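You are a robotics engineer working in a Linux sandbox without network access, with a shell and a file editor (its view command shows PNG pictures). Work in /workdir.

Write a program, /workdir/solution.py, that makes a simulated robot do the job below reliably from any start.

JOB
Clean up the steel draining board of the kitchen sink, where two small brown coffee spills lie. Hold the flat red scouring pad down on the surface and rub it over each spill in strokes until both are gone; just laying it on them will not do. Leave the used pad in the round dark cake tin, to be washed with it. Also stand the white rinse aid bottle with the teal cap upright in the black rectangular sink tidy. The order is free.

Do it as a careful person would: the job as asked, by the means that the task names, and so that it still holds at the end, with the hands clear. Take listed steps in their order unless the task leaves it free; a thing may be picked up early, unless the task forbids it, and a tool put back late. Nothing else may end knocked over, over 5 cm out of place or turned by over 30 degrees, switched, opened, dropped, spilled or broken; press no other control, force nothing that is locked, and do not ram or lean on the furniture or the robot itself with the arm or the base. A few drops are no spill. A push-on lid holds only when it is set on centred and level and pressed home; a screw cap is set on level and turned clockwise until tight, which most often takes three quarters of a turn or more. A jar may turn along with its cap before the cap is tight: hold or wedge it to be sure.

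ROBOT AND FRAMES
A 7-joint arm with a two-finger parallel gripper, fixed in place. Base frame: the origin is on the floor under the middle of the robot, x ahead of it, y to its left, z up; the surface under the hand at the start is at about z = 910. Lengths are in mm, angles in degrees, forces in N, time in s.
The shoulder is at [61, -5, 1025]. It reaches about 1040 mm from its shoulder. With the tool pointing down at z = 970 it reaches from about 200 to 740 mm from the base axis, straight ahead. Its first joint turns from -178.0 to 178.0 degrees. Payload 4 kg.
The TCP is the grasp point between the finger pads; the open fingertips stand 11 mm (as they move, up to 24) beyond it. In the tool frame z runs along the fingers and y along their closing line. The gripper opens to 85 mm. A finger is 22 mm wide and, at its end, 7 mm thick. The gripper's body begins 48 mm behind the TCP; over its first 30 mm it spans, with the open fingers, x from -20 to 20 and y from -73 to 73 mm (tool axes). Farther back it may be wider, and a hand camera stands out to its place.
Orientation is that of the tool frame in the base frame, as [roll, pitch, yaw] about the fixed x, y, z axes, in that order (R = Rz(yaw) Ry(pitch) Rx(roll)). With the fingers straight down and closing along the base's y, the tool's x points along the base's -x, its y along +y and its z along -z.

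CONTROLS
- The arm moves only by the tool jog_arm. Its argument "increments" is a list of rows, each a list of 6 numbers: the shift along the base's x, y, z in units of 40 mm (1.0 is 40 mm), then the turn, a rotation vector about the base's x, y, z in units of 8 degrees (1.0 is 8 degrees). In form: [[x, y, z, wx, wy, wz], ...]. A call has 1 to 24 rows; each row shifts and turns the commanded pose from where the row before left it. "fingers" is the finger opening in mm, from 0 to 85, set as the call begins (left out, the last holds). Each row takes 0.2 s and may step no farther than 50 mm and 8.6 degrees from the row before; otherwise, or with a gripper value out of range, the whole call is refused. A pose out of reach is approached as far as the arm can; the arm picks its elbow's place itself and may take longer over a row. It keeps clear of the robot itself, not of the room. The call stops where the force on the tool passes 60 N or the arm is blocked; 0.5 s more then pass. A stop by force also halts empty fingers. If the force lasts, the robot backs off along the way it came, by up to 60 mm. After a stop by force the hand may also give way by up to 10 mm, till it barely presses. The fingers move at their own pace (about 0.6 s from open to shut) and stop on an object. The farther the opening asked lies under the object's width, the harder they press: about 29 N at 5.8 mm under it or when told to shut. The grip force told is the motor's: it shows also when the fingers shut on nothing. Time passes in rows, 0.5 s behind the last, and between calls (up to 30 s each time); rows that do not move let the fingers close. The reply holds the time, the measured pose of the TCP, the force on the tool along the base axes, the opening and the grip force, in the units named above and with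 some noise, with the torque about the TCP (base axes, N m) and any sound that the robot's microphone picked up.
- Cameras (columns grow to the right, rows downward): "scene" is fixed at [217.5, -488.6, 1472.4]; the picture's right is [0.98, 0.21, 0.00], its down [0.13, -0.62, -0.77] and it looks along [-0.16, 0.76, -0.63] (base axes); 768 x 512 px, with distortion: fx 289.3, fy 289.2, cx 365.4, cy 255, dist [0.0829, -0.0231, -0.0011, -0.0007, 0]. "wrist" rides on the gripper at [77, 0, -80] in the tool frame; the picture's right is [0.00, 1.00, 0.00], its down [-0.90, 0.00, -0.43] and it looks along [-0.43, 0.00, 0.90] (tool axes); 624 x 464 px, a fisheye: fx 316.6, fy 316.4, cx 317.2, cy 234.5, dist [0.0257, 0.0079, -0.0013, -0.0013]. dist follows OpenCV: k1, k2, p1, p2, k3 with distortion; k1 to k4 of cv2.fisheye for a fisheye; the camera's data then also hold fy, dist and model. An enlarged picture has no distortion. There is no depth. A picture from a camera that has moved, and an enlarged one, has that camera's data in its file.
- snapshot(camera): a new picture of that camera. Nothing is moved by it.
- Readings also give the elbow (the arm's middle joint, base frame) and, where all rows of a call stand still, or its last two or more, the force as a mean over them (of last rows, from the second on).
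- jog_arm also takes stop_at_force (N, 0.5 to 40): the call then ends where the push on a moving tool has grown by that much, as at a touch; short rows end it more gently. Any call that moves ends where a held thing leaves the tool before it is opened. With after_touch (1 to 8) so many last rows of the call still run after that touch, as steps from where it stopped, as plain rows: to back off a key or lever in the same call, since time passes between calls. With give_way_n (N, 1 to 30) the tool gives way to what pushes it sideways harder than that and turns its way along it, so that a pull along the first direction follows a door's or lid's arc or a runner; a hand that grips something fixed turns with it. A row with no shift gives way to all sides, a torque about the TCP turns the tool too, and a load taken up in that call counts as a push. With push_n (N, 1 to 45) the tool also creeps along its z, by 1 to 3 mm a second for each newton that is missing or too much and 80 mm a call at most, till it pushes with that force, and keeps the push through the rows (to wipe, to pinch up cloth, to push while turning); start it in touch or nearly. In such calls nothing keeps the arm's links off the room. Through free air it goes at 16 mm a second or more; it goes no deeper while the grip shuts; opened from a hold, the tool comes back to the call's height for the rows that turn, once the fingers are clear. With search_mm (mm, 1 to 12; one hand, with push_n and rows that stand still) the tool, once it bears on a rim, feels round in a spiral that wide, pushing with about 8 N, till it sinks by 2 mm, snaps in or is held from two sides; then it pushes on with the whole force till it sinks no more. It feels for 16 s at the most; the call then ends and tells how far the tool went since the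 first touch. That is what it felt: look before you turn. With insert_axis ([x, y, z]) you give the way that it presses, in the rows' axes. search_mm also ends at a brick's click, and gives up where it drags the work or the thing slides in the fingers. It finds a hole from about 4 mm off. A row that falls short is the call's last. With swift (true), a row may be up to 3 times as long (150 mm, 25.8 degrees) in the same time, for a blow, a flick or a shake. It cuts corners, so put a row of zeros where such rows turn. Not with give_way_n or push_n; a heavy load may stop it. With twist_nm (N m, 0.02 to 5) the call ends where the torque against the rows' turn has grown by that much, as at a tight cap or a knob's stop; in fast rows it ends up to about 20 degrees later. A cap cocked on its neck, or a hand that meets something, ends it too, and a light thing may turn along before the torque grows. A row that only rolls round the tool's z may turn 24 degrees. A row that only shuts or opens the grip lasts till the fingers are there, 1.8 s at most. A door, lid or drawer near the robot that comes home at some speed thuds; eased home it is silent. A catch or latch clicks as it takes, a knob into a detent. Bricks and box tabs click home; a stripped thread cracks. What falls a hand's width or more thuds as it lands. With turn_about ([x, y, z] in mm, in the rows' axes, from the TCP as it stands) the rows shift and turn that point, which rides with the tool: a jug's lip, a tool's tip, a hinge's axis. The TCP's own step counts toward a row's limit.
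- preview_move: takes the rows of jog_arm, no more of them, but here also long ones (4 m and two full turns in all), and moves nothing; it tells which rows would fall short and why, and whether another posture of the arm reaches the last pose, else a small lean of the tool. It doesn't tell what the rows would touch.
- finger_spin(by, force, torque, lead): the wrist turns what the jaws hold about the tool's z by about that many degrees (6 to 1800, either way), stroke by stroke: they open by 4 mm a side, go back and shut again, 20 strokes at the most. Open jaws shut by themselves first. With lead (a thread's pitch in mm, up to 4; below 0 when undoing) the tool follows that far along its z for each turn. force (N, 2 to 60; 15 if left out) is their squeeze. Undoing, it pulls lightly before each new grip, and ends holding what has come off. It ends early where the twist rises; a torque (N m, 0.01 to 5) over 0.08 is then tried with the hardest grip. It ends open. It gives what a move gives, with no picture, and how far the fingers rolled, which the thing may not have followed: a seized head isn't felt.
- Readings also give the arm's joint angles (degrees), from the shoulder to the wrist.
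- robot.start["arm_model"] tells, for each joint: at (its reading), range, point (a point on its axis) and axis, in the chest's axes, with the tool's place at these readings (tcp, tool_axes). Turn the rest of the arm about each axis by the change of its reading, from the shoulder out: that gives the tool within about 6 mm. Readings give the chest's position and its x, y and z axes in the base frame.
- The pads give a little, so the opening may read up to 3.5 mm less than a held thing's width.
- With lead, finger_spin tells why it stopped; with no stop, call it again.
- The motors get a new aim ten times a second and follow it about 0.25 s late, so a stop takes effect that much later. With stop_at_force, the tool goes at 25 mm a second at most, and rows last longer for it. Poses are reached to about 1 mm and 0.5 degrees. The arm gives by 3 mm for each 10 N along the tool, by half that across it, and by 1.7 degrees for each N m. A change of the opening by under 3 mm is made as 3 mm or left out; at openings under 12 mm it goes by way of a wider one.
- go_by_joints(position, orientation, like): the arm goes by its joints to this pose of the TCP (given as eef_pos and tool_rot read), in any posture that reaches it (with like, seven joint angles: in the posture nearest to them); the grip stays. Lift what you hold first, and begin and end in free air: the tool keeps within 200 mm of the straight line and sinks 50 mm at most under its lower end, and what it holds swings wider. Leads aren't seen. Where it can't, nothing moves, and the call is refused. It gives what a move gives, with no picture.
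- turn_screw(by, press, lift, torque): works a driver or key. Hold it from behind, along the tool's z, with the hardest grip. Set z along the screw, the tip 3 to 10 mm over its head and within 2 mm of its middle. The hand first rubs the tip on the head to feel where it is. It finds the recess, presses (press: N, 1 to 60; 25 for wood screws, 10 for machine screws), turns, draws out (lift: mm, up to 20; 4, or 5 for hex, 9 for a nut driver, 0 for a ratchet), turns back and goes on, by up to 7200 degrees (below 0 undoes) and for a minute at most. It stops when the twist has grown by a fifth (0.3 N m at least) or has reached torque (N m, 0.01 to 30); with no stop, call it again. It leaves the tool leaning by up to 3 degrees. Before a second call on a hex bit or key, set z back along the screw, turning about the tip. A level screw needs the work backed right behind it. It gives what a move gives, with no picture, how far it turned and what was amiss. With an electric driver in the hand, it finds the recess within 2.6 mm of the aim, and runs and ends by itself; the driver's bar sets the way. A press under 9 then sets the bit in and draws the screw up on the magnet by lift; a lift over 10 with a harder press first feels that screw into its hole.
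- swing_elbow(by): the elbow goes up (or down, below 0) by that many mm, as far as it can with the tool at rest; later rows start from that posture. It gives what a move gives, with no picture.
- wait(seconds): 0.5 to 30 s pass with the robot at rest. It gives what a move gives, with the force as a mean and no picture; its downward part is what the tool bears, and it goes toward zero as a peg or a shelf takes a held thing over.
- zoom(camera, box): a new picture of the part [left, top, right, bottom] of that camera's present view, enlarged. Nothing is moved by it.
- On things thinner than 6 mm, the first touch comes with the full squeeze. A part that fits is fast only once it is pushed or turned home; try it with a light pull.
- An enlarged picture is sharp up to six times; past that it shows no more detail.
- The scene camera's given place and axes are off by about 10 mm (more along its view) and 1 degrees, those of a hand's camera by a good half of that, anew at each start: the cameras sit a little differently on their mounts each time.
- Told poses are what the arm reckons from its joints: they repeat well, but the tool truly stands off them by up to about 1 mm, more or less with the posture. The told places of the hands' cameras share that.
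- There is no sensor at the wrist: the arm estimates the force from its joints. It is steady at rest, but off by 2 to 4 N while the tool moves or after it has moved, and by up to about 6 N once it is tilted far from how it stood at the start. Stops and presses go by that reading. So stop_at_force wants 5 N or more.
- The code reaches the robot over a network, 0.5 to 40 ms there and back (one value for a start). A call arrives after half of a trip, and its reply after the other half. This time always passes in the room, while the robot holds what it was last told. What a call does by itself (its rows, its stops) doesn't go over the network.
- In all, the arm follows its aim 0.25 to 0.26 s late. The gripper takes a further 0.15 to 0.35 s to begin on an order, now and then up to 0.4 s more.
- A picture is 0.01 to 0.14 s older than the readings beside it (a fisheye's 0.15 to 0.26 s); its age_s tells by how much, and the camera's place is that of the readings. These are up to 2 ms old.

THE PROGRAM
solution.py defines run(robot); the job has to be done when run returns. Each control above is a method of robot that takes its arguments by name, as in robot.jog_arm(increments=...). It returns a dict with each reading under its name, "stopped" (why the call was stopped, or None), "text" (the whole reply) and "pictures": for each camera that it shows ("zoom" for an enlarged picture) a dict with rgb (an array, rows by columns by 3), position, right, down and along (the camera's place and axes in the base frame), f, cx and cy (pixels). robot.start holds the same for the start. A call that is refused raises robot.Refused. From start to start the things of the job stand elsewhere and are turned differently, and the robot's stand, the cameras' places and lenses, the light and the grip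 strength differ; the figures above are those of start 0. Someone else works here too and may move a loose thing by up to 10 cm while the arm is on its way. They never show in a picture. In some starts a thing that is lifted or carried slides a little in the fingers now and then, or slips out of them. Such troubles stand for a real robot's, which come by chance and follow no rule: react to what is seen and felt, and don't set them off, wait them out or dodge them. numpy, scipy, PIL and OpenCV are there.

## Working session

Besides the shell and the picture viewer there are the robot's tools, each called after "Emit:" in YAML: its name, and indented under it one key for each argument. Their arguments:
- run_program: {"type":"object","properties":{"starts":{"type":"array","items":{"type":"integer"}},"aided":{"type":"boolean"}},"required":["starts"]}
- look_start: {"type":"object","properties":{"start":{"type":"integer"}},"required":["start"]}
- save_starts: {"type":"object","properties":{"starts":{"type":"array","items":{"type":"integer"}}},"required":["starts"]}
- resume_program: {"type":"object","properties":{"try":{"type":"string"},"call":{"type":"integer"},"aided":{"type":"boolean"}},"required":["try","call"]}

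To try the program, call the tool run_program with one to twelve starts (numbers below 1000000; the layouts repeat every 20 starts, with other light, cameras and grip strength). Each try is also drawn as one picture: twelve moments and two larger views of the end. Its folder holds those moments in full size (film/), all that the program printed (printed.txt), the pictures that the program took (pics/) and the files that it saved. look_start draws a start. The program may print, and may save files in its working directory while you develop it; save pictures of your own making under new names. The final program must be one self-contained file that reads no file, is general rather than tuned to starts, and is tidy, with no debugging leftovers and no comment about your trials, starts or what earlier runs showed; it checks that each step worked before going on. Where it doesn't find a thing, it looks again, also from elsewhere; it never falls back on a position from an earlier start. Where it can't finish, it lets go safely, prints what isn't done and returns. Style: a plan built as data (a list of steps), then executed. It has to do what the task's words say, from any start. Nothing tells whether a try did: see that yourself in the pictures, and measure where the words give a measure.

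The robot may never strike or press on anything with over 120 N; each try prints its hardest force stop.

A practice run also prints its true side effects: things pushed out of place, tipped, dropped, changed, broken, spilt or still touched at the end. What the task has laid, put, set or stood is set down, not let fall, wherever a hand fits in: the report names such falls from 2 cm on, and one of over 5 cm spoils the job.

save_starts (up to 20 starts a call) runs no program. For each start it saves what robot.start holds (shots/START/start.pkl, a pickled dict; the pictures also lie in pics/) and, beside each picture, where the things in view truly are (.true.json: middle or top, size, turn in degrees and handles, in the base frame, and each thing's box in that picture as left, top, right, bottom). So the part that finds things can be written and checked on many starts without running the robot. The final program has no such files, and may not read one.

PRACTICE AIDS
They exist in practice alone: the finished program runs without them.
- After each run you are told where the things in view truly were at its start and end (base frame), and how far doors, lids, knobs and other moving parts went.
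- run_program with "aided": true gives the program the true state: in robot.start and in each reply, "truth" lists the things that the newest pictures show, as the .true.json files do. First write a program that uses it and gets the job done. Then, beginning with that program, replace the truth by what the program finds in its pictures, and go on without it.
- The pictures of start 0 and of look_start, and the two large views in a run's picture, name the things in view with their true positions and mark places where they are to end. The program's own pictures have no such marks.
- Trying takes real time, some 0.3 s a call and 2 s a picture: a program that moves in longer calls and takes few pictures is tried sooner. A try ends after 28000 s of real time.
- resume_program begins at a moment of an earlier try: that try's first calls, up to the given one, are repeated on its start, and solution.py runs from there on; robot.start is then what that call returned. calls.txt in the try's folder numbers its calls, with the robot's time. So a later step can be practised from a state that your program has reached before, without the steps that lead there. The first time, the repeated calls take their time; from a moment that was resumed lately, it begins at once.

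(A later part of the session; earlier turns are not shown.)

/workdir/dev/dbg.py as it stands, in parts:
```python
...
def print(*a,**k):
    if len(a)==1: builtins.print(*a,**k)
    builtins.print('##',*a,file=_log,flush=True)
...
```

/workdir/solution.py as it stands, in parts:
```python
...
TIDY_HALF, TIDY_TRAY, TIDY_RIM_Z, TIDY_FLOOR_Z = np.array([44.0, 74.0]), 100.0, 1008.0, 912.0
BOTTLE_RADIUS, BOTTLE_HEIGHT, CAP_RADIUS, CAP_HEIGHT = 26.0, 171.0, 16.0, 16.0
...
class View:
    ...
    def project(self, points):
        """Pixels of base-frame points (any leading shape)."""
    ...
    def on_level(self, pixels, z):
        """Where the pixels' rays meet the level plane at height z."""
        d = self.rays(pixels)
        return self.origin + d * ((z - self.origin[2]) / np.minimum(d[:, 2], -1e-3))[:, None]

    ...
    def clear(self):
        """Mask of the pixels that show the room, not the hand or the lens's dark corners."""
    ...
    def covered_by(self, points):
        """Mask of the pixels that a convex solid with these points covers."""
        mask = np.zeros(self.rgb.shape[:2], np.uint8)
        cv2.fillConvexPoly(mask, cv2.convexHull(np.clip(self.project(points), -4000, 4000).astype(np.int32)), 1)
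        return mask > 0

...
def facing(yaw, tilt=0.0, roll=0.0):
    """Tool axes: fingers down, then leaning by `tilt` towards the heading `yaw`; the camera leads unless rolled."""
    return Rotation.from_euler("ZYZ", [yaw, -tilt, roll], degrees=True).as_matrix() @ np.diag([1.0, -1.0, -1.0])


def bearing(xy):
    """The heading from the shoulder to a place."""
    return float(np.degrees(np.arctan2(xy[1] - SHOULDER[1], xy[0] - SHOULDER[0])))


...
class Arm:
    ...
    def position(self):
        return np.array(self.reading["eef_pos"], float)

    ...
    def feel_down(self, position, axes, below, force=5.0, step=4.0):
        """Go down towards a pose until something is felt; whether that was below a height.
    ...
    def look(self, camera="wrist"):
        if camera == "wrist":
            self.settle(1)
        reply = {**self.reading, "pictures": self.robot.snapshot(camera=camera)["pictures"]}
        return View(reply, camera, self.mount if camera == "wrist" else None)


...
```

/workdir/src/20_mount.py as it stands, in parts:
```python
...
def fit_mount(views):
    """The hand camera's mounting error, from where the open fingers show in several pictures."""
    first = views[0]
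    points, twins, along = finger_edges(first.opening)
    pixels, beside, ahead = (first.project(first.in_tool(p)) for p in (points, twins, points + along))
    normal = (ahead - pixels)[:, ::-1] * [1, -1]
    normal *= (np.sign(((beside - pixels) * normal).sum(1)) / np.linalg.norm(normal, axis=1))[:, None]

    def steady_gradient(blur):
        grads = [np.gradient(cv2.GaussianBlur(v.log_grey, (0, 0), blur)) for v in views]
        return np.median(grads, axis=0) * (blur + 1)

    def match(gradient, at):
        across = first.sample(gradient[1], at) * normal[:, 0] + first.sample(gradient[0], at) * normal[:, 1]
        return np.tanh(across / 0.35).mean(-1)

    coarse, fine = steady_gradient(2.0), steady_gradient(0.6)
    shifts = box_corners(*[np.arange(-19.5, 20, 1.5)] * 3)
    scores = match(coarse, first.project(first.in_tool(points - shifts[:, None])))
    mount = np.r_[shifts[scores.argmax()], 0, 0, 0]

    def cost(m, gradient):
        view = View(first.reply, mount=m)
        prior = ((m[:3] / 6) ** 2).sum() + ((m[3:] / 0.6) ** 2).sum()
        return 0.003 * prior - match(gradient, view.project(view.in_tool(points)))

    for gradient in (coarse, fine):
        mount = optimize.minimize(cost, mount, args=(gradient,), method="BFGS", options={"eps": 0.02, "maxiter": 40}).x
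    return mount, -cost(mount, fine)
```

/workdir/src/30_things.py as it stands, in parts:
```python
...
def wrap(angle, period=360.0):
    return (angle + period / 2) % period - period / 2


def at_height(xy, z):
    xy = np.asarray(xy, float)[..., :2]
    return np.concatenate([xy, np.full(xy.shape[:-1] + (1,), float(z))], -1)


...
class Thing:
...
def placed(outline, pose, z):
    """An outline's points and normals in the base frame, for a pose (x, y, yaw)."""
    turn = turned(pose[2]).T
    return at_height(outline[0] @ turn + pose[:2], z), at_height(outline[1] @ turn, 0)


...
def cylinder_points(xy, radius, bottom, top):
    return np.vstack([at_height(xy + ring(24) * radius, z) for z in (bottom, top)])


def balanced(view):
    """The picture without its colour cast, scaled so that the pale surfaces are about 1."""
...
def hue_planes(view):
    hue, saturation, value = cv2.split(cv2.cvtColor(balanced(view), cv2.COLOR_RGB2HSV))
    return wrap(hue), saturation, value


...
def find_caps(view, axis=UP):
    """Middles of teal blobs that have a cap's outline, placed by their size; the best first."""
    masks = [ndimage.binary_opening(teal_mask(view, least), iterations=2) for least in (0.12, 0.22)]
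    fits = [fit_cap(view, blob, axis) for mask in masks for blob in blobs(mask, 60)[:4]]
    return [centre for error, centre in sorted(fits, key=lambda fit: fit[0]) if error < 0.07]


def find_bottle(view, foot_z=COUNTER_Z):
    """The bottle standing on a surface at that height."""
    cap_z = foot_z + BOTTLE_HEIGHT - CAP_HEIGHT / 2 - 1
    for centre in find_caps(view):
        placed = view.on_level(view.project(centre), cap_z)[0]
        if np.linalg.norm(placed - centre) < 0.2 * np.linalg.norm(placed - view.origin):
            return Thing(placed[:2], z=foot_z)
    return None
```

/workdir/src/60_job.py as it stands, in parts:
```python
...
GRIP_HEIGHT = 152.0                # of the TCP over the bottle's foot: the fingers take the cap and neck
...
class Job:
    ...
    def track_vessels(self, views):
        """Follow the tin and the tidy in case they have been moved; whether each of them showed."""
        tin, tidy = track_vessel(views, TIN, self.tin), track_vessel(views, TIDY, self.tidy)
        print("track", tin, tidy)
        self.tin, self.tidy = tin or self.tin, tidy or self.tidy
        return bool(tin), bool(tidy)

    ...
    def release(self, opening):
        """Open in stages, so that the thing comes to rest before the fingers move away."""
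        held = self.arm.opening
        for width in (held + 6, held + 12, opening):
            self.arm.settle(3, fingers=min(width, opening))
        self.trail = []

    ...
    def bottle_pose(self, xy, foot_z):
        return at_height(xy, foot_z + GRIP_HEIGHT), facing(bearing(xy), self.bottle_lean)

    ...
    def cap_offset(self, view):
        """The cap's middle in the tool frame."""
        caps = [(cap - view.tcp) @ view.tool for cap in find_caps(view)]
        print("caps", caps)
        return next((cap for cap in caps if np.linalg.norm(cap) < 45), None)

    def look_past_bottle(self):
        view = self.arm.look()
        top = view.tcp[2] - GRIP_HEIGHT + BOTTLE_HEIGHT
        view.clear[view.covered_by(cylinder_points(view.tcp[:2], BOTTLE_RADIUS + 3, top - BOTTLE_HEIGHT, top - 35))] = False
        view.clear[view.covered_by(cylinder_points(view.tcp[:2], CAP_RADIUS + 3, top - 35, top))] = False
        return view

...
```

```bash
cd /workdir && cat src/60_job.py
```

```text
# ---------------------------------------------------------------- the job

TRAVEL_Z = 1135.0                  # the TCP clears everything on the counter at this height
GRIP_HEIGHT = 152.0                # of the TCP over the bottle's foot: the fingers take the cap and neck
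LOW_FOOT_Z = COUNTER_Z + 32        # the bottle's foot on its way over the counter
HIGH_FOOT_Z = TIDY_RIM_Z + 30      # and over the rims
RUB_YAW = -90.0                    # the hand over the pad: fingers one behind the other, camera to the right
RUB_OPENING, RUB_FORCE, RUB_STROKES = 50.0, 10.0, 7
PINCH_OFFSET, PINCH_FORCE = 17.0, 12.0
TIN_BACK = 8.0                     # the pinched pad springs open away from the robot

OVERVIEW = (np.array([560.0, 140.0, 1220.0]), facing(0, 25))
SINK_VIEWS = [OVERVIEW, ([650, 30, 1190], facing(0, 25)), ([640, 240, 1190], facing(15, 25))]
SPARE_SINK_VIEWS = [([480, -60, 1230], facing(-10, 35)), ([480, 300, 1230], facing(10, 35))]
COUNTER_VIEWS = [([330, 330, 1200], facing(52, 48)), ([540, 400, 1200], facing(42, 45)),
                 ([330, 520, 1200], facing(65, 40)), ([170, 380, 1200], facing(78, 45))]


class Job:
    """What is known of the things, and the actions and checks that the plan is made of."""

    def __init__(self, robot):
        self.arm = Arm(robot)
        self.tin = self.tidy = self.bottle = self.pad = None
        self.spills, self.stains, self.soiled_area = [], None, None
        self.bottle_lean, self.cap_in_hand = 42.0, None
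        self.trail = []  # the poses passed with a thing in the fingers, from where it was taken

    # ---- looking round

    def rise(self, z=TRAVEL_Z):
        for _ in range(3):
            if self.arm.position[2] < z - 5:
                self.arm.move(at_height(self.arm.position, z))

    def look_from(self, position, axes):
        self.arm.move(position, axes, fingers=85)
        return self.arm.look()

    def unfold(self):
        """Bring the hand over the sink with its camera leading, so that the last joint can turn both ways."""
        arm = self.arm
        arm.move(at_height(arm.position, 1230), fingers=85)
        angles = Rotation.from_matrix(OVERVIEW[1]).as_euler("xyz", degrees=True)
        arm.reading = arm.robot.go_by_joints(position=OVERVIEW[0].tolist(), orientation=angles.tolist(),
                                             like=[-15, 15, 0, 70, 0, 70, -15])
        if np.linalg.norm(arm.position - OVERVIEW[0]) > 20:
            raise Failed("the hand did not get over the sink")

    def survey(self):
        """Calibrate the hand camera, then find the tin and the tidy."""
        views = [self.look_from(*pose) for pose in SINK_VIEWS]
        self.arm.mount = fit_mount(views)[0]
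        views = [View(view.reply, mount=self.arm.mount) for view in views]
        for spare in [None] + SPARE_SINK_VIEWS:
            views += [self.look_from(*spare)] if spare else []
            self.tin = self.tin or find_vessel(views[-3:], TIN)
            self.tidy = self.tidy or find_vessel(views[-3:], TIDY)
            print("survey", self.tin, self.tidy)
            if self.vessels_known():
                self.tidy.yaw = tray_side(views, self.tidy)
                return
        raise Failed("the cake tin or the sink tidy is not to be seen")

    def vessels_known(self):
        return bool(self.tin and self.tidy)

    def track_vessels(self, views):
        """Follow the tin and the tidy in case they have been moved; whether each of them showed."""
        tin, tidy = track_vessel(views, TIN, self.tin), track_vessel(views, TIDY, self.tidy)
        print("track", tin, tidy)
        self.tin, self.tidy = tin or self.tin, tidy or self.tidy
        return bool(tin), bool(tidy)

    def clearance(self, points):
        """The least distance of the points from the tin, the tidy, its tray and the standing bottle."""
        xy, z, tidy = points[:, :2], points[:, 2], self.tidy
        tray = tidy.xy + heading(tidy.yaw) * TIDY_TRAY / 2
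        prisms = [(np.linalg.norm(xy - self.tin.xy, axis=1) - TIN_RADIUS, TIN_RIM_Z),
                  (box_distance(xy, tidy.xy, tidy.yaw, TIDY_HALF), TIDY_RIM_Z),
                  (box_distance(xy, tray, tidy.yaw, [TIDY_TRAY / 2, TIDY_HALF[1] + 1]), TIDY_FLOOR_Z + 8)]
        if self.bottle:
            prisms.append((np.linalg.norm(xy - self.bottle.xy, axis=1) - BOTTLE_RADIUS, self.bottle.z + BOTTLE_HEIGHT))
        return min(np.maximum(beside, z - top).min() for beside, top in prisms)

    # ---- carrying

    def take(self, least, most, **options):
        """Shut the fingers on a thing of about that width."""
        arm = self.arm
        arm.settle(6, fingers=0, **options)
        self.trail = [(arm.position, arm.axes)]
        if not least < arm.opening < most:
            raise Failed("the fingers did not get hold of it")

    def carry(self, poses, **options):
        """Move with a thing in the fingers, which must still be there afterwards."""
        stopped = self.arm.follow(poses, **options)
        if stopped or self.arm.opening < 0.8:
            raise Failed(f"the carrying broke off: {stopped or 'the fingers are empty'}")
        self.trail += poses

    def release(self, opening):
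        """Open in stages, so that the thing comes to rest before the fingers move away."""
        held = self.arm.opening
        for width in (held + 6, held + 12, opening):
            self.arm.settle(3, fingers=min(width, opening))
        self.trail = []

    def let_go(self):
        """Take what is still held back the way it came and set it down; then lift the hand."""
        arm = self.arm
        arm.settle(3)
        if self.trail and arm.opening > 0.8:
            arm.follow(self.trail[:0:-1], step=25)
            arm.move(self.trail[0][0] - 12 * UP, self.trail[0][1], step=4, stop_at_force=5)
            self.release(85)
        self.trail = []
        self.rise()

    # ---- the bottle

    def bottle_pose(self, xy, foot_z):
        return at_height(xy, foot_z + GRIP_HEIGHT), facing(bearing(xy), self.bottle_lean)

    def seek_bottle(self):
        self.rise()
        for pose in COUNTER_VIEWS + SINK_VIEWS[::-1] + SPARE_SINK_VIEWS:
            self.bottle = find_bottle(self.look_from(*pose))
            if self.bottle:
                return
        raise Failed("the bottle is not to be seen")

    def grip_bottle(self):
        """Come down over the cap in stages, checking its place at each, and shut the fingers on it."""
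        arm = self.arm
        for _ in range(4):
            self.bottle_lean = max(least_lean(at_height(xy, z + GRIP_HEIGHT), 42.0) for xy, z in
                                   ((self.bottle.xy, COUNTER_Z + 130), (self.tidy.xy, HIGH_FOOT_Z)))
            for height, leeway in ((130, 25), (50, 12), (0, 3.5)):
                aim = self.bottle
                gently = {} if height else {"stop_at_force": 8}
                stopped = arm.move(*self.bottle_pose(aim.xy, aim.z + height), **gently)
                self.bottle = find_bottle(arm.look())
                print("bottle", height, self.bottle)
                if stopped or not self.bottle or np.linalg.norm(self.bottle.xy - aim.xy) > leeway:
                    break
            else:
                self.bottle = None
                self.take(2 * CAP_RADIUS - 8, 2 * CAP_RADIUS + 5)
                self.cap_in_hand = self.cap_offset(arm.look())
                return
            self.rise(aim.z + GRIP_HEIGHT + 130)
            self.bottle = self.bottle or find_bottle(arm.look())
            if not self.bottle:
                self.seek_bottle()
        raise Failed("the hand did not get round the cap")

    def cap_offset(self, view):
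        """The cap's middle in the tool frame."""
        caps = [(cap - view.tcp) @ view.tool for cap in find_caps(view)]
        print("caps", caps)
        return next((cap for cap in caps if np.linalg.norm(cap) < 45), None)

    def look_past_bottle(self):
        view = self.arm.look()
        top = view.tcp[2] - GRIP_HEIGHT + BOTTLE_HEIGHT
        view.clear[view.covered_by(cylinder_points(view.tcp[:2], BOTTLE_RADIUS + 3, top - BOTTLE_HEIGHT, top - 35))] = False
        view.clear[view.covered_by(cylinder_points(view.tcp[:2], CAP_RADIUS + 3, top - 35, top))] = False
        return view

    def carry_bottle(self):
        """Take the bottle along a lane before the tin and the tidy, low over the counter where that is free."""
        start = self.arm.position[:2]
        lane = min(self.tin.xy[0] - TIN_RADIUS, self.tidy.xy[0] - 90) - BOTTLE_RADIUS - 45
        legs = [np.linspace(start, [lane, start[1]], 6), np.linspace([lane, start[1]], [lane, self.tidy.xy[1]], 6)]
        free = self.clearance(at_height(np.vstack(legs), LOW_FOOT_Z)) > BOTTLE_RADIUS + 15
        foot_z = LOW_FOOT_Z if free else HIGH_FOOT_Z
        self.carry([self.bottle_pose(start, foot_z)], step=10)
        self.cap_offset(self.arm.look())
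        for leg in legs:
            self.carry([self.bottle_pose(xy, foot_z) for xy in leg[1:]], step=30)

    def lower_bottle(self):
        """Lower the bottle into the middle of the tidy; whether it came to stand on the floor."""
        arm, xy = self.arm, self.tidy.xy
        self.carry([self.bottle_pose(xy, HIGH_FOOT_Z)], step=25)
        self.cap_offset(arm.look())
        arm.move(*self.bottle_pose(xy, TIDY_FLOOR_Z + 25), stop_at_force=7)
        stands = arm.feel_down(*self.bottle_pose(xy, TIDY_FLOOR_Z - 12), TIDY_FLOOR_Z + GRIP_HEIGHT + 5, step=3)
        print("foot", arm.position[2] - GRIP_HEIGHT, stands)
        return stands or (arm.reading["stopped"] and arm.position[2] - GRIP_HEIGHT < TIDY_FLOOR_Z + 40)

    def stand_bottle(self):
        """Make sure of the tidy's place from the lane, then stand the bottle in it and let go."""
        arm, lane = self.arm, self.arm.position[:2]
        for aside in ([0, 0], [-20, 50], [-20, -50]):
            self.carry([self.bottle_pose(lane + aside, HIGH_FOOT_Z)], step=25)
            view = self.look_past_bottle()
            self.cap_offset(view)
            if self.track_vessels([view])[1]:
                if self.lower_bottle():
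                    self.release(70)
                    arm.shift(90 * UP, step=20)
                    return
                self.carry([self.bottle_pose(arm.position[:2], HIGH_FOOT_Z)], step=15)
        raise Failed("the bottle did not come to stand on the tidy's floor")

    def bottle_in_tidy(self):
        """Whether the cap shows at an upright bottle's height, well inside the tidy's rim."""
        self.rise()
        for pose in [(at_height(self.tidy.xy - [130, 0], 1190), facing(0, 35))] + SINK_VIEWS:
            view = self.look_from(*pose)
            self.track_vessels([view])
            self.bottle = find_bottle(view, TIDY_FLOOR_Z)
            print("bottle", self.bottle)
            if self.bottle:
                return box_distance(self.bottle.xy, self.tidy.xy, self.tidy.yaw, TIDY_HALF) < -BOTTLE_RADIUS / 2
        return False

    # ---- the pad

    def rub_clearance(self, xy, tool_yaw, pad_yaw, opening=RUB_OPENING):
        """The room left round the hand and the pad, with the hand pressing on the pad's middle."""
        hand = hand_points(at_height(xy, BOARD_Z + 25), facing(tool_yaw), opening)
        pad = at_height(box_outline(PAD_HALF, 6, 0)[0] @ turned(pad_yaw).T + xy, BOARD_Z)
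        return self.clearance(hand), self.clearance(pad)

    def seek_pad(self):
        self.rise()
        for pose in SINK_VIEWS + SPARE_SINK_VIEWS:
            self.pad = find_pad(self.look_from(*pose))
            if self.pad and self.clearance(at_height([self.pad.xy], BOARD_Z)) > 25:
                return
        raise Failed("the pad is not to be seen lying free")

    def touch_pad(self, grasp, opening, force):
        """Set the fingertips on the pad, checking its place on the way; `grasp` gives the hand's xy and yaw for it."""
        arm = self.arm
        for _ in range(4):
            xy, yaw = grasp(self.pad)
            if arm.position[2] > 1040 or np.linalg.norm(arm.position[:2] - xy) > 40 or abs(arm.yaw - yaw) > 15:
                self.rise()
                arm.move(at_height(xy, TRAVEL_Z), facing(yaw), fingers=opening)
            for z, leeway in ((1030, 25), (962, 10), (None, 8)):
                aim = self.pad
                if z:
                    blocked = arm.move(at_height(xy, z), facing(yaw), fingers=opening)
                else:
                    on_pad = BOARD_Z + PAD_THICK + fingertip_length(opening) + 2
                    blocked = not arm.feel_down(at_height(xy, BOARD_Z), facing(yaw), on_pad)
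                self.pad = find_pad(arm.look())
                print("pad", z, self.pad)
                if blocked or not self.pad:
                    break
                shift, turn = self.pad.xy - aim.xy, wrap(self.pad.yaw - aim.yaw, 180)
                if np.linalg.norm(shift) > leeway or abs(turn) > leeway:
                    break
                xy, yaw = xy + shift, yaw + turn
            else:
                arm.settle(4, push_n=force)
                return
            self.rise()
            self.pad = find_pad(arm.look())
            if not self.pad:
                self.seek_pad()
        raise Failed("the fingers did not get onto the pad")

    def slide_pad(self, stations):
        """Drag the pressed pad through places (xy, tool yaw)."""
        z = self.arm.position[2]
        stopped = self.arm.follow([(at_height(xy, z), facing(yaw)) for xy, yaw in stations],
                                  step=20, turn_step=5, push_n=RUB_FORCE)
        if stopped:
            raise Failed(f"the rubbing broke off: {stopped}")

    def seek_spills(self):
        """Find the spills, as far as the pad lets them show. They lie before the tin and the tidy."""
        self.rise()
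        xs, ys = np.transpose([self.tin.xy, self.tidy.xy])
        (near, _), (right, left) = area = (SINK_AREA[0][0] + 20, xs.max()), (ys.min() - 170, ys.max() + 110)
        views = [self.look_from([near + 50, y, 1170], facing(0, 25)) for y in np.linspace(right + 150, left - 150, 3)]
        self.track_vessels(views)
        self.spills = self.spills or find_stains(views, area, 0.35, 200)[:2]
        self.pad = find_pad(views[1])
        print("spills", [(s.min(0), s.max(0)) for s in self.spills], self.pad)
        if not self.spills:
            raise Failed("no spill is to be seen")
        if not self.pad or self.clearance(at_height([self.pad.xy], BOARD_Z)) < 25:
            self.seek_pad()
        if self.soiled_area is None:
            spots = np.vstack(self.spills + [self.pad.xy + ring(4) * PAD_HALF.min()])
            self.soiled_area = np.transpose([spots.min(0), spots.max(0)])

    def parking_place(self):
        """A place for the pad between the spills."""
        middles = [(spill.min(0) + spill.max(0)) / 2 for spill in self.spills] or [self.pad.xy]
        x, y = np.mean(middles, 0)
        y = y if len(middles) > 1 else (self.tin.xy[1] + self.tidy.xy[1]) / 2
        places = [np.array([x - back, y]) for back in range(10, 60, 5)]
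        return max(places, key=lambda xy: min(20, *self.rub_clearance(xy, RUB_YAW, 90, 85)))

    def parking_route(self, pad, first_yaws):
        """The roomiest stations (xy, tool yaw) that bring the pad to its parking place, long side along the board."""
        park, least_turn = self.parking_place(), wrap(90 - pad.yaw, 180)
        routes = []
        for first_yaw, turn, back in itertools.product(first_yaws, least_turn + np.array([0, -180, 180]), range(0, 70, 10)):
            last_yaw, pivot = first_yaw + turn, park - [back, 0]
            if abs(turn) > 125 or not -155 < last_yaw < 20:
                continue
            corner = np.array([min(pad.xy[0], pivot[0]), pad.xy[1]])
            route = [(pad.xy, first_yaw), (corner, first_yaw), (pivot, first_yaw), (pivot, last_yaw), (park, last_yaw)]
            states = [np.r_[xy, yaw] for xy, yaw in route]
            hand, edge = np.array([self.rub_clearance(state[:2], state[2], pad.yaw + state[2] - first_yaw)
                                   for a, b in zip(states, states[1:]) for state in np.linspace(a, b, 6)]).T
            room = min(hand.min(), 20) + min(edge.min(), 15) + min(edge[12:].min(), 18)
            effort = back + abs(turn) + (abs(first_yaw - RUB_YAW) + abs(last_yaw - RUB_YAW)) / 2
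            routes.append((room - effort / 50, route))
        if not routes:
            raise Failed("the wrist cannot turn the pad from here")
        print("route", max(routes, key=lambda route: route[0]))
        return max(routes, key=lambda route: route[0])[1]

    def park_pad(self):
        """Slide the pad between the spills and turn it along the board, unless it lies so already."""
        arm = self.arm
        for _ in range(3):
            if np.linalg.norm(self.pad.xy - self.parking_place()) < 15 and abs(wrap(self.pad.yaw - 90, 180)) < 12:
                return
            self.touch_pad(lambda pad: self.parking_route(pad, range(-135, -20, 22))[0], RUB_OPENING, RUB_FORCE)
            self.slide_pad(self.parking_route(Thing(arm.position[:2], self.pad.yaw), [arm.yaw])[1:])
            self.rise(1030)
            self.pad = find_pad(arm.look())
            if not self.pad:
                self.seek_pad()
        raise Failed("the pad did not follow the fingers")

    def inspect_board(self):
        """Look closely for brown on the board, also where the pad may have smeared it."""
        self.rise()
        (near, far), (right, left) = self.soiled_area
        near = max(near, far - 80)
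        area = (near - 70, far + 40), (right - 110, left + 90)
        views = [self.look_from([near - 40, y, 1120], facing(0, 25)) for y in np.linspace(right + 30, left - 30, 3)]
        self.stains = find_stains(views, area, 0.12, 60)
        self.pad = find_pad(views[1]) or self.pad
        print("stains", [(s.min(0), s.max(0), len(s) * 4) for s in self.stains], self.pad)

    def scour(self):
        """Rub to and fro over each stain, then slide the pad back between them."""
        park, (right, left) = self.parking_place(), self.soiled_area[1]
        self.touch_pad(lambda pad: (pad.xy, RUB_YAW + wrap(pad.yaw - RUB_YAW, 180)), RUB_OPENING, RUB_FORCE)
        for stain in self.stains:
            x, y = (stain.min(0) + stain.max(0)) / 2
            outward = 1 if y > park[1] else -1
            outer = np.clip(y + 25 * outward, right - 50, left + 50)
            ends = (outer - 85 * outward, outer)
            sweep = np.linspace(park[1], outer, 8)
            lane = max((x - back for back in range(0, 45, 3)),
                       key=lambda x: min(12, *(min(self.rub_clearance([x, y], RUB_YAW, 90)) for y in sweep)))
            print("lane", lane, x, ends)
            self.slide_pad([([lane, y], RUB_YAW) for y in (park[1], *ends * RUB_STROKES, park[1])])
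            pad = find_pad(self.arm.look())
            print("pad", pad, self.arm.position)
            if not pad or np.linalg.norm(pad.xy - self.arm.position[:2]) > 25:
                raise Failed("the pad did not follow the fingers")
        self.slide_pad([(park, RUB_YAW)])

    def clean_board(self):
        self.inspect_board()
        for _ in range(3):
            if self.stains:
                self.park_pad()
                self.scour()
                self.inspect_board()

    def board_clean(self):
        return self.stains == []

    def pinch_pad(self):
        """One finger presses on the pad, the other takes its near edge, and they fold it up between them."""
        def grasp(pad):
            yaw = RUB_YAW + wrap(pad.yaw - RUB_YAW, 180)
            return pad.xy - heading(yaw + 90) * PINCH_OFFSET, yaw

        arm = self.arm
        self.touch_pad(grasp, 85, PINCH_FORCE)
        self.take(0.8, 4 * PAD_THICK, push_n=PINCH_FORCE)
        self.carry([(arm.position + 40 * UP, arm.axes)], step=10)
        print("pinch", arm.opening)

    def tin_pose(self, back, z):
        """The hand over the tin, so far short of its middle, leaning as little as the reach allows."""
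        course = bearing(self.tin.xy)
        position = at_height(self.tin.xy - heading(course) * back, z)
        return position, facing(course, least_lean(position, 12.0), RUB_YAW)

    def carry_pad(self):
        arm = self.arm
        self.carry([(at_height(arm.position, 1020), arm.axes)], step=15)
        arm.look()
        before = self.tin_pose(TIN_RADIUS + 110, 1020)
        self.carry([before, (at_height(before[0], 1100), before[1])], step=25)
        self.track_vessels([arm.look()])
        self.carry([self.tin_pose(TIN_BACK, 1100)], step=25)

    def lay_pad(self):
        arm = self.arm
        self.carry([self.tin_pose(TIN_BACK, 1010)], step=15)
        arm.look()
        arm.move(*self.tin_pose(TIN_BACK, TIN_FLOOR_Z + 30), stop_at_force=8)
        if arm.position[2] > TIN_FLOOR_Z + 55:
            raise Failed("the pad did not get down into the tin")
        arm.look()
        self.release(85)
        arm.look()
        arm.follow([self.tin_pose(TIN_BACK, 1010), self.tin_pose(TIN_BACK, TRAVEL_Z)], step=15)

    def pad_in_tin(self):
        """Whether all the red of the pad shows within the tin's rim."""
        self.rise()
        view = self.look_from(at_height(self.tin.xy - [90, 0], 1170), facing(0, 30))
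        self.track_vessels([view])
        red = blobs(red_mask(view) & view.clear, 1500)
        inside = view.covered_by(cylinder_points(self.tin.xy, TIN_RADIUS, TIN_RIM_Z, TIN_RIM_Z))
        print("in tin", [((r & inside).sum(), r.sum()) for r in red])
        return any((blob & inside).sum() > 0.97 * blob.sum() for blob in red[:1])

    def withdraw(self):
        self.rise()
        self.arm.move(*OVERVIEW, fingers=85)

    def hand_clear(self):
        return self.arm.position[2] > TRAVEL_Z - 10


# ---------------------------------------------------------------- the plan

@dataclass
class Step:
    goal: str
    actions: list           # run in order
    reached: callable       # tells whether the goal holds
    tries: int = 4
    vital: bool = False     # nothing can follow without it
    look_first: bool = False


def build_plan(job):
    bottle_actions = [job.seek_bottle, job.grip_bottle, job.carry_bottle, job.stand_bottle]
    return [
        Step("find the cake tin and the sink tidy", [job.unfold, job.survey], job.vessels_known, tries=2, vital=True),
        Step("stand the rinse aid bottle in the sink tidy", bottle_actions, job.bottle_in_tidy),
        Step("scour the spills off the draining board", [job.seek_spills, job.park_pad, job.clean_board], job.board_clean),
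        Step("leave the pad in the cake tin",
             [job.seek_pad, job.park_pad, job.pinch_pad, job.carry_pad, job.lay_pad], job.pad_in_tin),
        Step("have the bottle still standing in the tidy", bottle_actions, job.bottle_in_tidy, tries=1, look_first=True),
        Step("draw the hand back", [job.withdraw], job.hand_clear, tries=2),
    ]


def carry_out(step, job, errors):
    """Run a step's actions, and again from the first until its goal holds; whether it does."""
    if step.look_first and step.reached():
        return True
    for _ in range(step.tries):
        try:
            for action in step.actions:
                action()
        except errors as error:
            print(f"Trying to {step.goal}: {error}")
            job.let_go()
        if step.reached():
            return True
    return False


def run(robot):
    job = Job(robot)
    plan, undone = build_plan(job), []
    for index, step in enumerate(plan):
        if not carry_out(step, job, (Failed, robot.Refused)):
            undone += plan[index:] if step.vital else [step]
            if step.vital:
                break
    print("\n".join(f"Not done: {step.goal}" for step in undone) or "The job is done.")
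```

```bash
cd /workdir && cat dev/main.py dev/build.sh dev/slides.py dev/ends.py dev/L.sh dev/x1.py; ls; ls runs 2>/dev/null | tail -5
```

```text
_run = run
def run(robot):
    _run(Spy(robot))
cd /workdir; cat src/*.py dev/dbg.py $1 > solution.py
exec(open('/workdir/dev/env.py').read())
for p in sys.argv[1:]:
  for d in sorted(glob.glob(f'/workdir/runs/{p}_*')):
    run=os.path.basename(d); B=[];P=[]; moved=[]; last={}
    for n in views_of(run):
        r=raw(run,n); T={x['name']:x for x in r['truth'] or [] if 'centre' in x}; tcp=np.array(r['eef_pos']); w=r['gripper_width']
        held=r['grip_force']>4
        if held and 20<w<36 and 'rinse aid bottle' in T: b=T['rinse aid bottle']; B.append(f"{(b['centre']-tcp).round().astype(int)}{b['tilt']}")
        if held and w<15 and 'scouring pad' in T: P.append(f"{((T['scouring pad']['centre']-tcp)@tool_axes(r)).round().astype(int)}{w}")
        for k in ('rinse aid bottle','scouring pad','sink tidy','cake tin'):
            if k in T:
                c=np.array(T[k]['centre'])
                if k in last and np.linalg.norm(c-last[k][0])>12 and not held and not last[k][1] and tcp[2]>950 and last[k][2]>950 and n-last[k][3]<5: moved.append((k[:8],n,(c-last[k][0]).astype(int).tolist()))
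                last[k]=(c,held,tcp[2],n)
    print(run,' '.join(B),'|',' '.join(P),'|',moved)
import sys,glob,cv2,numpy as np,os
ims=[]
for p in sys.argv[1:]:
  for d in sorted(glob.glob(f'/workdir/runs/{p}_*')):
    im=cv2.imread(d+'/film.png')[600:1000,690:1230]; im=cv2.resize(im,None,fx=.78,fy=.78,interpolation=cv2.INTER_AREA)
    cv2.putText(im,os.path.basename(d),(8,300),0,.6,(0,255,255),2); ims.append(im)
while len(ims)%3: ims.append(ims[0]*0)
cv2.imwrite('/workdir/dev/o.png',np.vstack([np.hstack(ims[i:i+3]) for i in range(0,len(ims),3)]))
#!/bin/sh
# compact log: run_dir from to
awk -v a=$2 -v b=$3 '{ if ($1 ~ /^[0-9]+$/) n=$1; if (n>=a && n<=b) print }' /workdir/runs/$1/log.txt | grep -v -E '^[0-9]+ jog 1  t' | sed -e 's/array//g' -e 's/np.float64//g' -e 's/ q \[[-0-9, ]*\]//' -e 's/\.0\([],]\)/\1/g' | cut -c1-${4:-230}
def setup(robot):
    r=Spy(robot); job=Job(r); job.arm.reading=robot.start
    job.arm.look()
    T=r.truth; t=T['sink tidy']
    job.tin=Thing(np.array(T['cake tin']['centre'][:2])+[0,1]); job.tidy=Thing(np.array(t['centre'][:2])-27*heading(t['yaw']),t['yaw'])
    return r,job
def run(robot):
    r,job=setup(robot)
    job.carry_pad(); job.lay_pad(); job.arm.look()
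dev
pics
runs
shots
solution.py
src
start0
017_start53
017_start55
017_start57
017_start58
017_start59
```

```bash
cd /workdir && cat dev/dbg.py && cp -r src dev/src_017 && grep -n "hue_planes\|\.score\|fit_mount\|PAD_THICK\|COUNTER_Z\|TIDY_TRAY" src/*.py | cut -c1-140 | head -50; cat runs/017_start59/printed.txt | cut -c1-200 | tail -60
```

```text
# ---- development aids
import pickle, builtins
np.set_printoptions(precision=1,suppress=True,linewidth=200)
_log=open('log.txt','w')
def print(*a,**k):
    if len(a)==1: builtins.print(*a,**k)
    builtins.print('##',*a,file=_log,flush=True)
Thing.__repr__=lambda s:f'<{s.xy[0]:.1f},{s.xy[1]:.1f} yaw {s.yaw:.0f} s {s.score:.2f}>'
class Spy:
    def __init__(s,r): s.r=r; s.start=r.start; s.Refused=r.Refused; s.n=0; s.reading=r.start; s.truth={}; s.f=_log
    def __getattr__(s,name):
        def call(**k):
            s.n+=1; l=getattr(s.r,name)(**k)
            for x in l.get('truth') or []: s.truth[x['name']+('_top' if 'top' in x else '')]=x
            if 'eef_pos' in l:
                s.reading=l
                o={a:b for a,b in k.items() if a not in('increments','orientation','like')}
                builtins.print(s.n,name[:3],len(k.get('increments',[])),o or '','t',l['clock'],'p',l['eef_pos'],'r',[round(x) for x in l['tool_rot']],'F',l['wrist_force'],'w',l['gripper_width'],l['grip_force'],'q',[int(q) for q in l['joint angles']],str(l['stopped'])[:60] if l['stopped'] else '',[x[:90] for x in l['text'].split('\n') if 'sound' in x or 'short' in x or 'hear' in x] or '',file=s.f,flush=True)
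            elif l.get('pictures'):
                pickle.dump({**s.reading,'pictures':l['pictures'],'truth':l.get('truth')},open(f'view{s.n:03d}.pkl','wb'))
                builtins.print(s.n,'snap',[(x['name'][:9],x.get('centre'),x.get('corners',x.get('yaw')),x.get('tilt')) for x in l.get('truth') or [] if x['name'] in ('scouring pad','rinse aid bottle','sink tidy','cake tin') and 'top' not in x],file=s.f,flush=True)
            return l
        return call
src/00_head.py:15:BOARD_Z, COUNTER_Z = 908.0, 910.0
src/00_head.py:16:PAD_HALF, PAD_THICK = np.array([75.0, 50.0]), 9.0
src/00_head.py:18:TIDY_HALF, TIDY_TRAY, TIDY_RIM_Z, TIDY_FLOOR_Z = np.array([44.0, 74.0]), 100.0, 1008.0, 912.0
src/20_mount.py:22:def fit_mount(views):
src/30_things.py:140:    best = max((fit_vessel(views, vessel, pose) for pose in poses[:4]), key=lambda thing: thing.score)
src/30_things.py:141:    return best if best.score >= vessel.least else None
src/30_things.py:152:    if near.score >= vessel.least:
src/30_things.py:155:    if found and found.score > near.score + 0.1 and in_sight(found) > 0.8:
src/30_things.py:156:        return Thing(found.xy, known.yaw + wrap(found.yaw - known.yaw, 180), found.z, found.score)
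src/30_things.py:162:    points, normals = box_outline([TIDY_TRAY, TIDY_HALF[1] + 1], 24, 4)
src/30_things.py:188:def hue_planes(view):
src/30_things.py:206:    hue, saturation, value = hue_planes(view)
src/30_things.py:267:def find_bottle(view, foot_z=COUNTER_Z):
src/60_job.py:7:LOW_FOOT_Z = COUNTER_Z + 32        # the bottle's foot on its way over the counter
src/60_job.py:55:        self.arm.mount = fit_mount(views)[0]
src/60_job.py:80:        tray = tidy.xy + heading(tidy.yaw) * TIDY_TRAY / 2
src/60_job.py:83:                  (box_distance(xy, tray, tidy.yaw, [TIDY_TRAY / 2, TIDY_HALF[1] + 1]), TIDY_FLOOR_Z + 8)]
src/60_job.py:141:                                   ((self.bottle.xy, COUNTER_Z + 130), (self.tidy.xy, HIGH_FOOT_Z)))
src/60_job.py:252:                    on_pad = BOARD_Z + PAD_THICK + fingertip_length(opening) + 2
src/60_job.py:390:        self.take(0.8, 4 * PAD_THICK, push_n=PINCH_FORCE)
The job is done.
```

```bash
cd /workdir && python3 - <<'EOF'
import re
p='src/60_job.py'; s=open(p).read()
s=re.sub(r'\n +print\("(survey|track|bottle|caps|foot|pad|spills|route|stains|lane|pinch|in tin)",.*','',s)
def rep(a,b,n=1):
    global s
    assert s.count(a)==n,(a,s.count(a))
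    s=s.replace(a,b)
rep("""        self.bottle_lean, self.cap_in_hand = 42.0, None
""","""        self.bottle_lean, self.cap_at_grip = 42.0, None
        self.slid = np.zeros(3)  # how far the bottle has moved in the fingers
""")
rep("""        return at_height(xy, foot_z + GRIP_HEIGHT), facing(bearing(xy), self.bottle_lean)
""","""        return at_height(xy, foot_z + GRIP_HEIGHT) - self.slid, facing(bearing(xy), self.bottle_lean)

    def foot_height(self):
        return self.arm.position[2] + self.slid[2] - GRIP_HEIGHT
""")
rep("""        arm = self.arm
        for _ in range(4):
            self.bottle_lean =""","""        arm, self.slid = self.arm, np.zeros(3)
        for _ in range(4):
            self.bottle_lean =""")
rep("self.cap_in_hand = self.cap_offset(arm.look())","self.cap_at_grip = held_cap(arm.look())")
a=s.index("    def cap_offset"); b=s.index("    def carry_bottle")
s=s[:a]+'''    def look_past_bottle(self):
        """Note whether the bottle has slid in the fingers; the view, with the bottle masked out."""
        view = self.arm.look()
        cap = held_cap(view)
        if cap is not None and self.cap_at_grip is not None:
            slid = view.tool @ (cap - self.cap_at_grip)
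            self.slid = slid if np.linalg.norm(slid) > 4 else np.zeros(3)
        xy, foot = (view.tcp + self.slid)[:2], self.foot_height()
        neck, top = foot + BOTTLE_HEIGHT - 35, foot + BOTTLE_HEIGHT
        view.clear[view.covered_by(cylinder_points(xy, BOTTLE_RADIUS + 3, foot, neck))] = False
        view.clear[view.covered_by(cylinder_points(xy, CAP_RADIUS + 3, neck, top))] = False
        return view

'''+s[b:]
rep("        self.cap_offset(self.arm.look())\n","        self.look_past_bottle()\n")
rep("        self.cap_offset(arm.look())\n","        self.look_past_bottle()\n")
rep("""        stands = arm.feel_down(*self.bottle_pose(xy, TIDY_FLOOR_Z - 12), TIDY_FLOOR_Z + GRIP_HEIGHT + 5, step=3)
        return stands or (arm.reading["stopped"] and arm.position[2] - GRIP_HEIGHT < TIDY_FLOOR_Z + 40)
""","""        on_floor = self.bottle_pose(xy, TIDY_FLOOR_Z + 5)[0][2]
        stands = arm.feel_down(*self.bottle_pose(xy, TIDY_FLOOR_Z - 12), on_floor, step=3)
        return stands or (arm.reading["stopped"] and self.foot_height() < TIDY_FLOOR_Z + 40)
""")
rep("""            view = self.look_past_bottle()
            self.cap_offset(view)
            if self.track_vessels([view])[1]:
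""","""            if self.track_vessels([self.look_past_bottle()])[1]:
""")
rep("""step=15)
        arm.look()
""","""step=15)
""",2)
rep("""        arm.look()
        self.release(85)
        arm.look()
""","""        self.release(85)
""")
rep("fit_mount(views)[0]","fit_mount(views)")
open(p,'w').write(s)
p='src/20_mount.py'; s=open(p).read()
rep("return mount, -cost(mount, fine)","return mount")
open(p,'w').write(s)
p='src/30_things.py'; s=open(p).read()
rep('''def hue_planes(view):
    hue, saturation, value = cv2.split(cv2.cvtColor(balanced(view), cv2.COLOR_RGB2HSV))
    return wrap(hue), saturation, value


''','')
rep('''    hue, saturation, value = hue_planes(view)
    mask = (np.abs(hue + 2) < 11)''','''    hue, saturation, value = cv2.split(cv2.cvtColor(balanced(view), cv2.COLOR_RGB2HSV))
    mask = (np.abs(wrap(hue) + 2) < 11)''')
rep('''        placed = view.on_level(view.project(centre), cap_z)[0]
        if np.linalg.norm(placed - centre) < 0.2 * np.linalg.norm(placed - view.origin):
            return Thing(placed[:2], z=foot_z)
    return None
''','''        level = view.on_level(view.project(centre), cap_z)[0]
        if np.linalg.norm(level - centre) < 0.2 * np.linalg.norm(level - view.origin):
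            return Thing(level[:2], z=foot_z)
    return None


def held_cap(view):
    """The middle of the cap between the fingers, in the tool frame."""
    caps = [(cap - view.tcp) @ view.tool for cap in find_caps(view)]
    return next((cap for cap in caps if np.linalg.norm(cap) < 45), None)
''')
open(p,'w').write(s)
EOF
cat >> dev/dbg.py <<'EOF'
def _logged(name):
    f=globals()[name]
    def g(*a,**k):
        r=f(*a,**k)
        print(name,[(s.min(0),s.max(0),len(s)*4) for s in r] if name=='find_stains' else r); return r
    globals()[name]=g
for _n in ('find_vessel','track_vessel','find_pad','find_bottle','held_cap','find_stains'): _logged(_n)
EOF
grep -n "print" src/*.py; sh dev/build.sh dev/main.py; python3 -m py_compile solution.py && echo ok
```

```text
src/60_job.py:459:            print(f"Trying to {step.goal}: {error}")
src/60_job.py:474:    print("\n".join(f"Not done: {step.goal}" for step in undone) or "The job is done.")
ok
```

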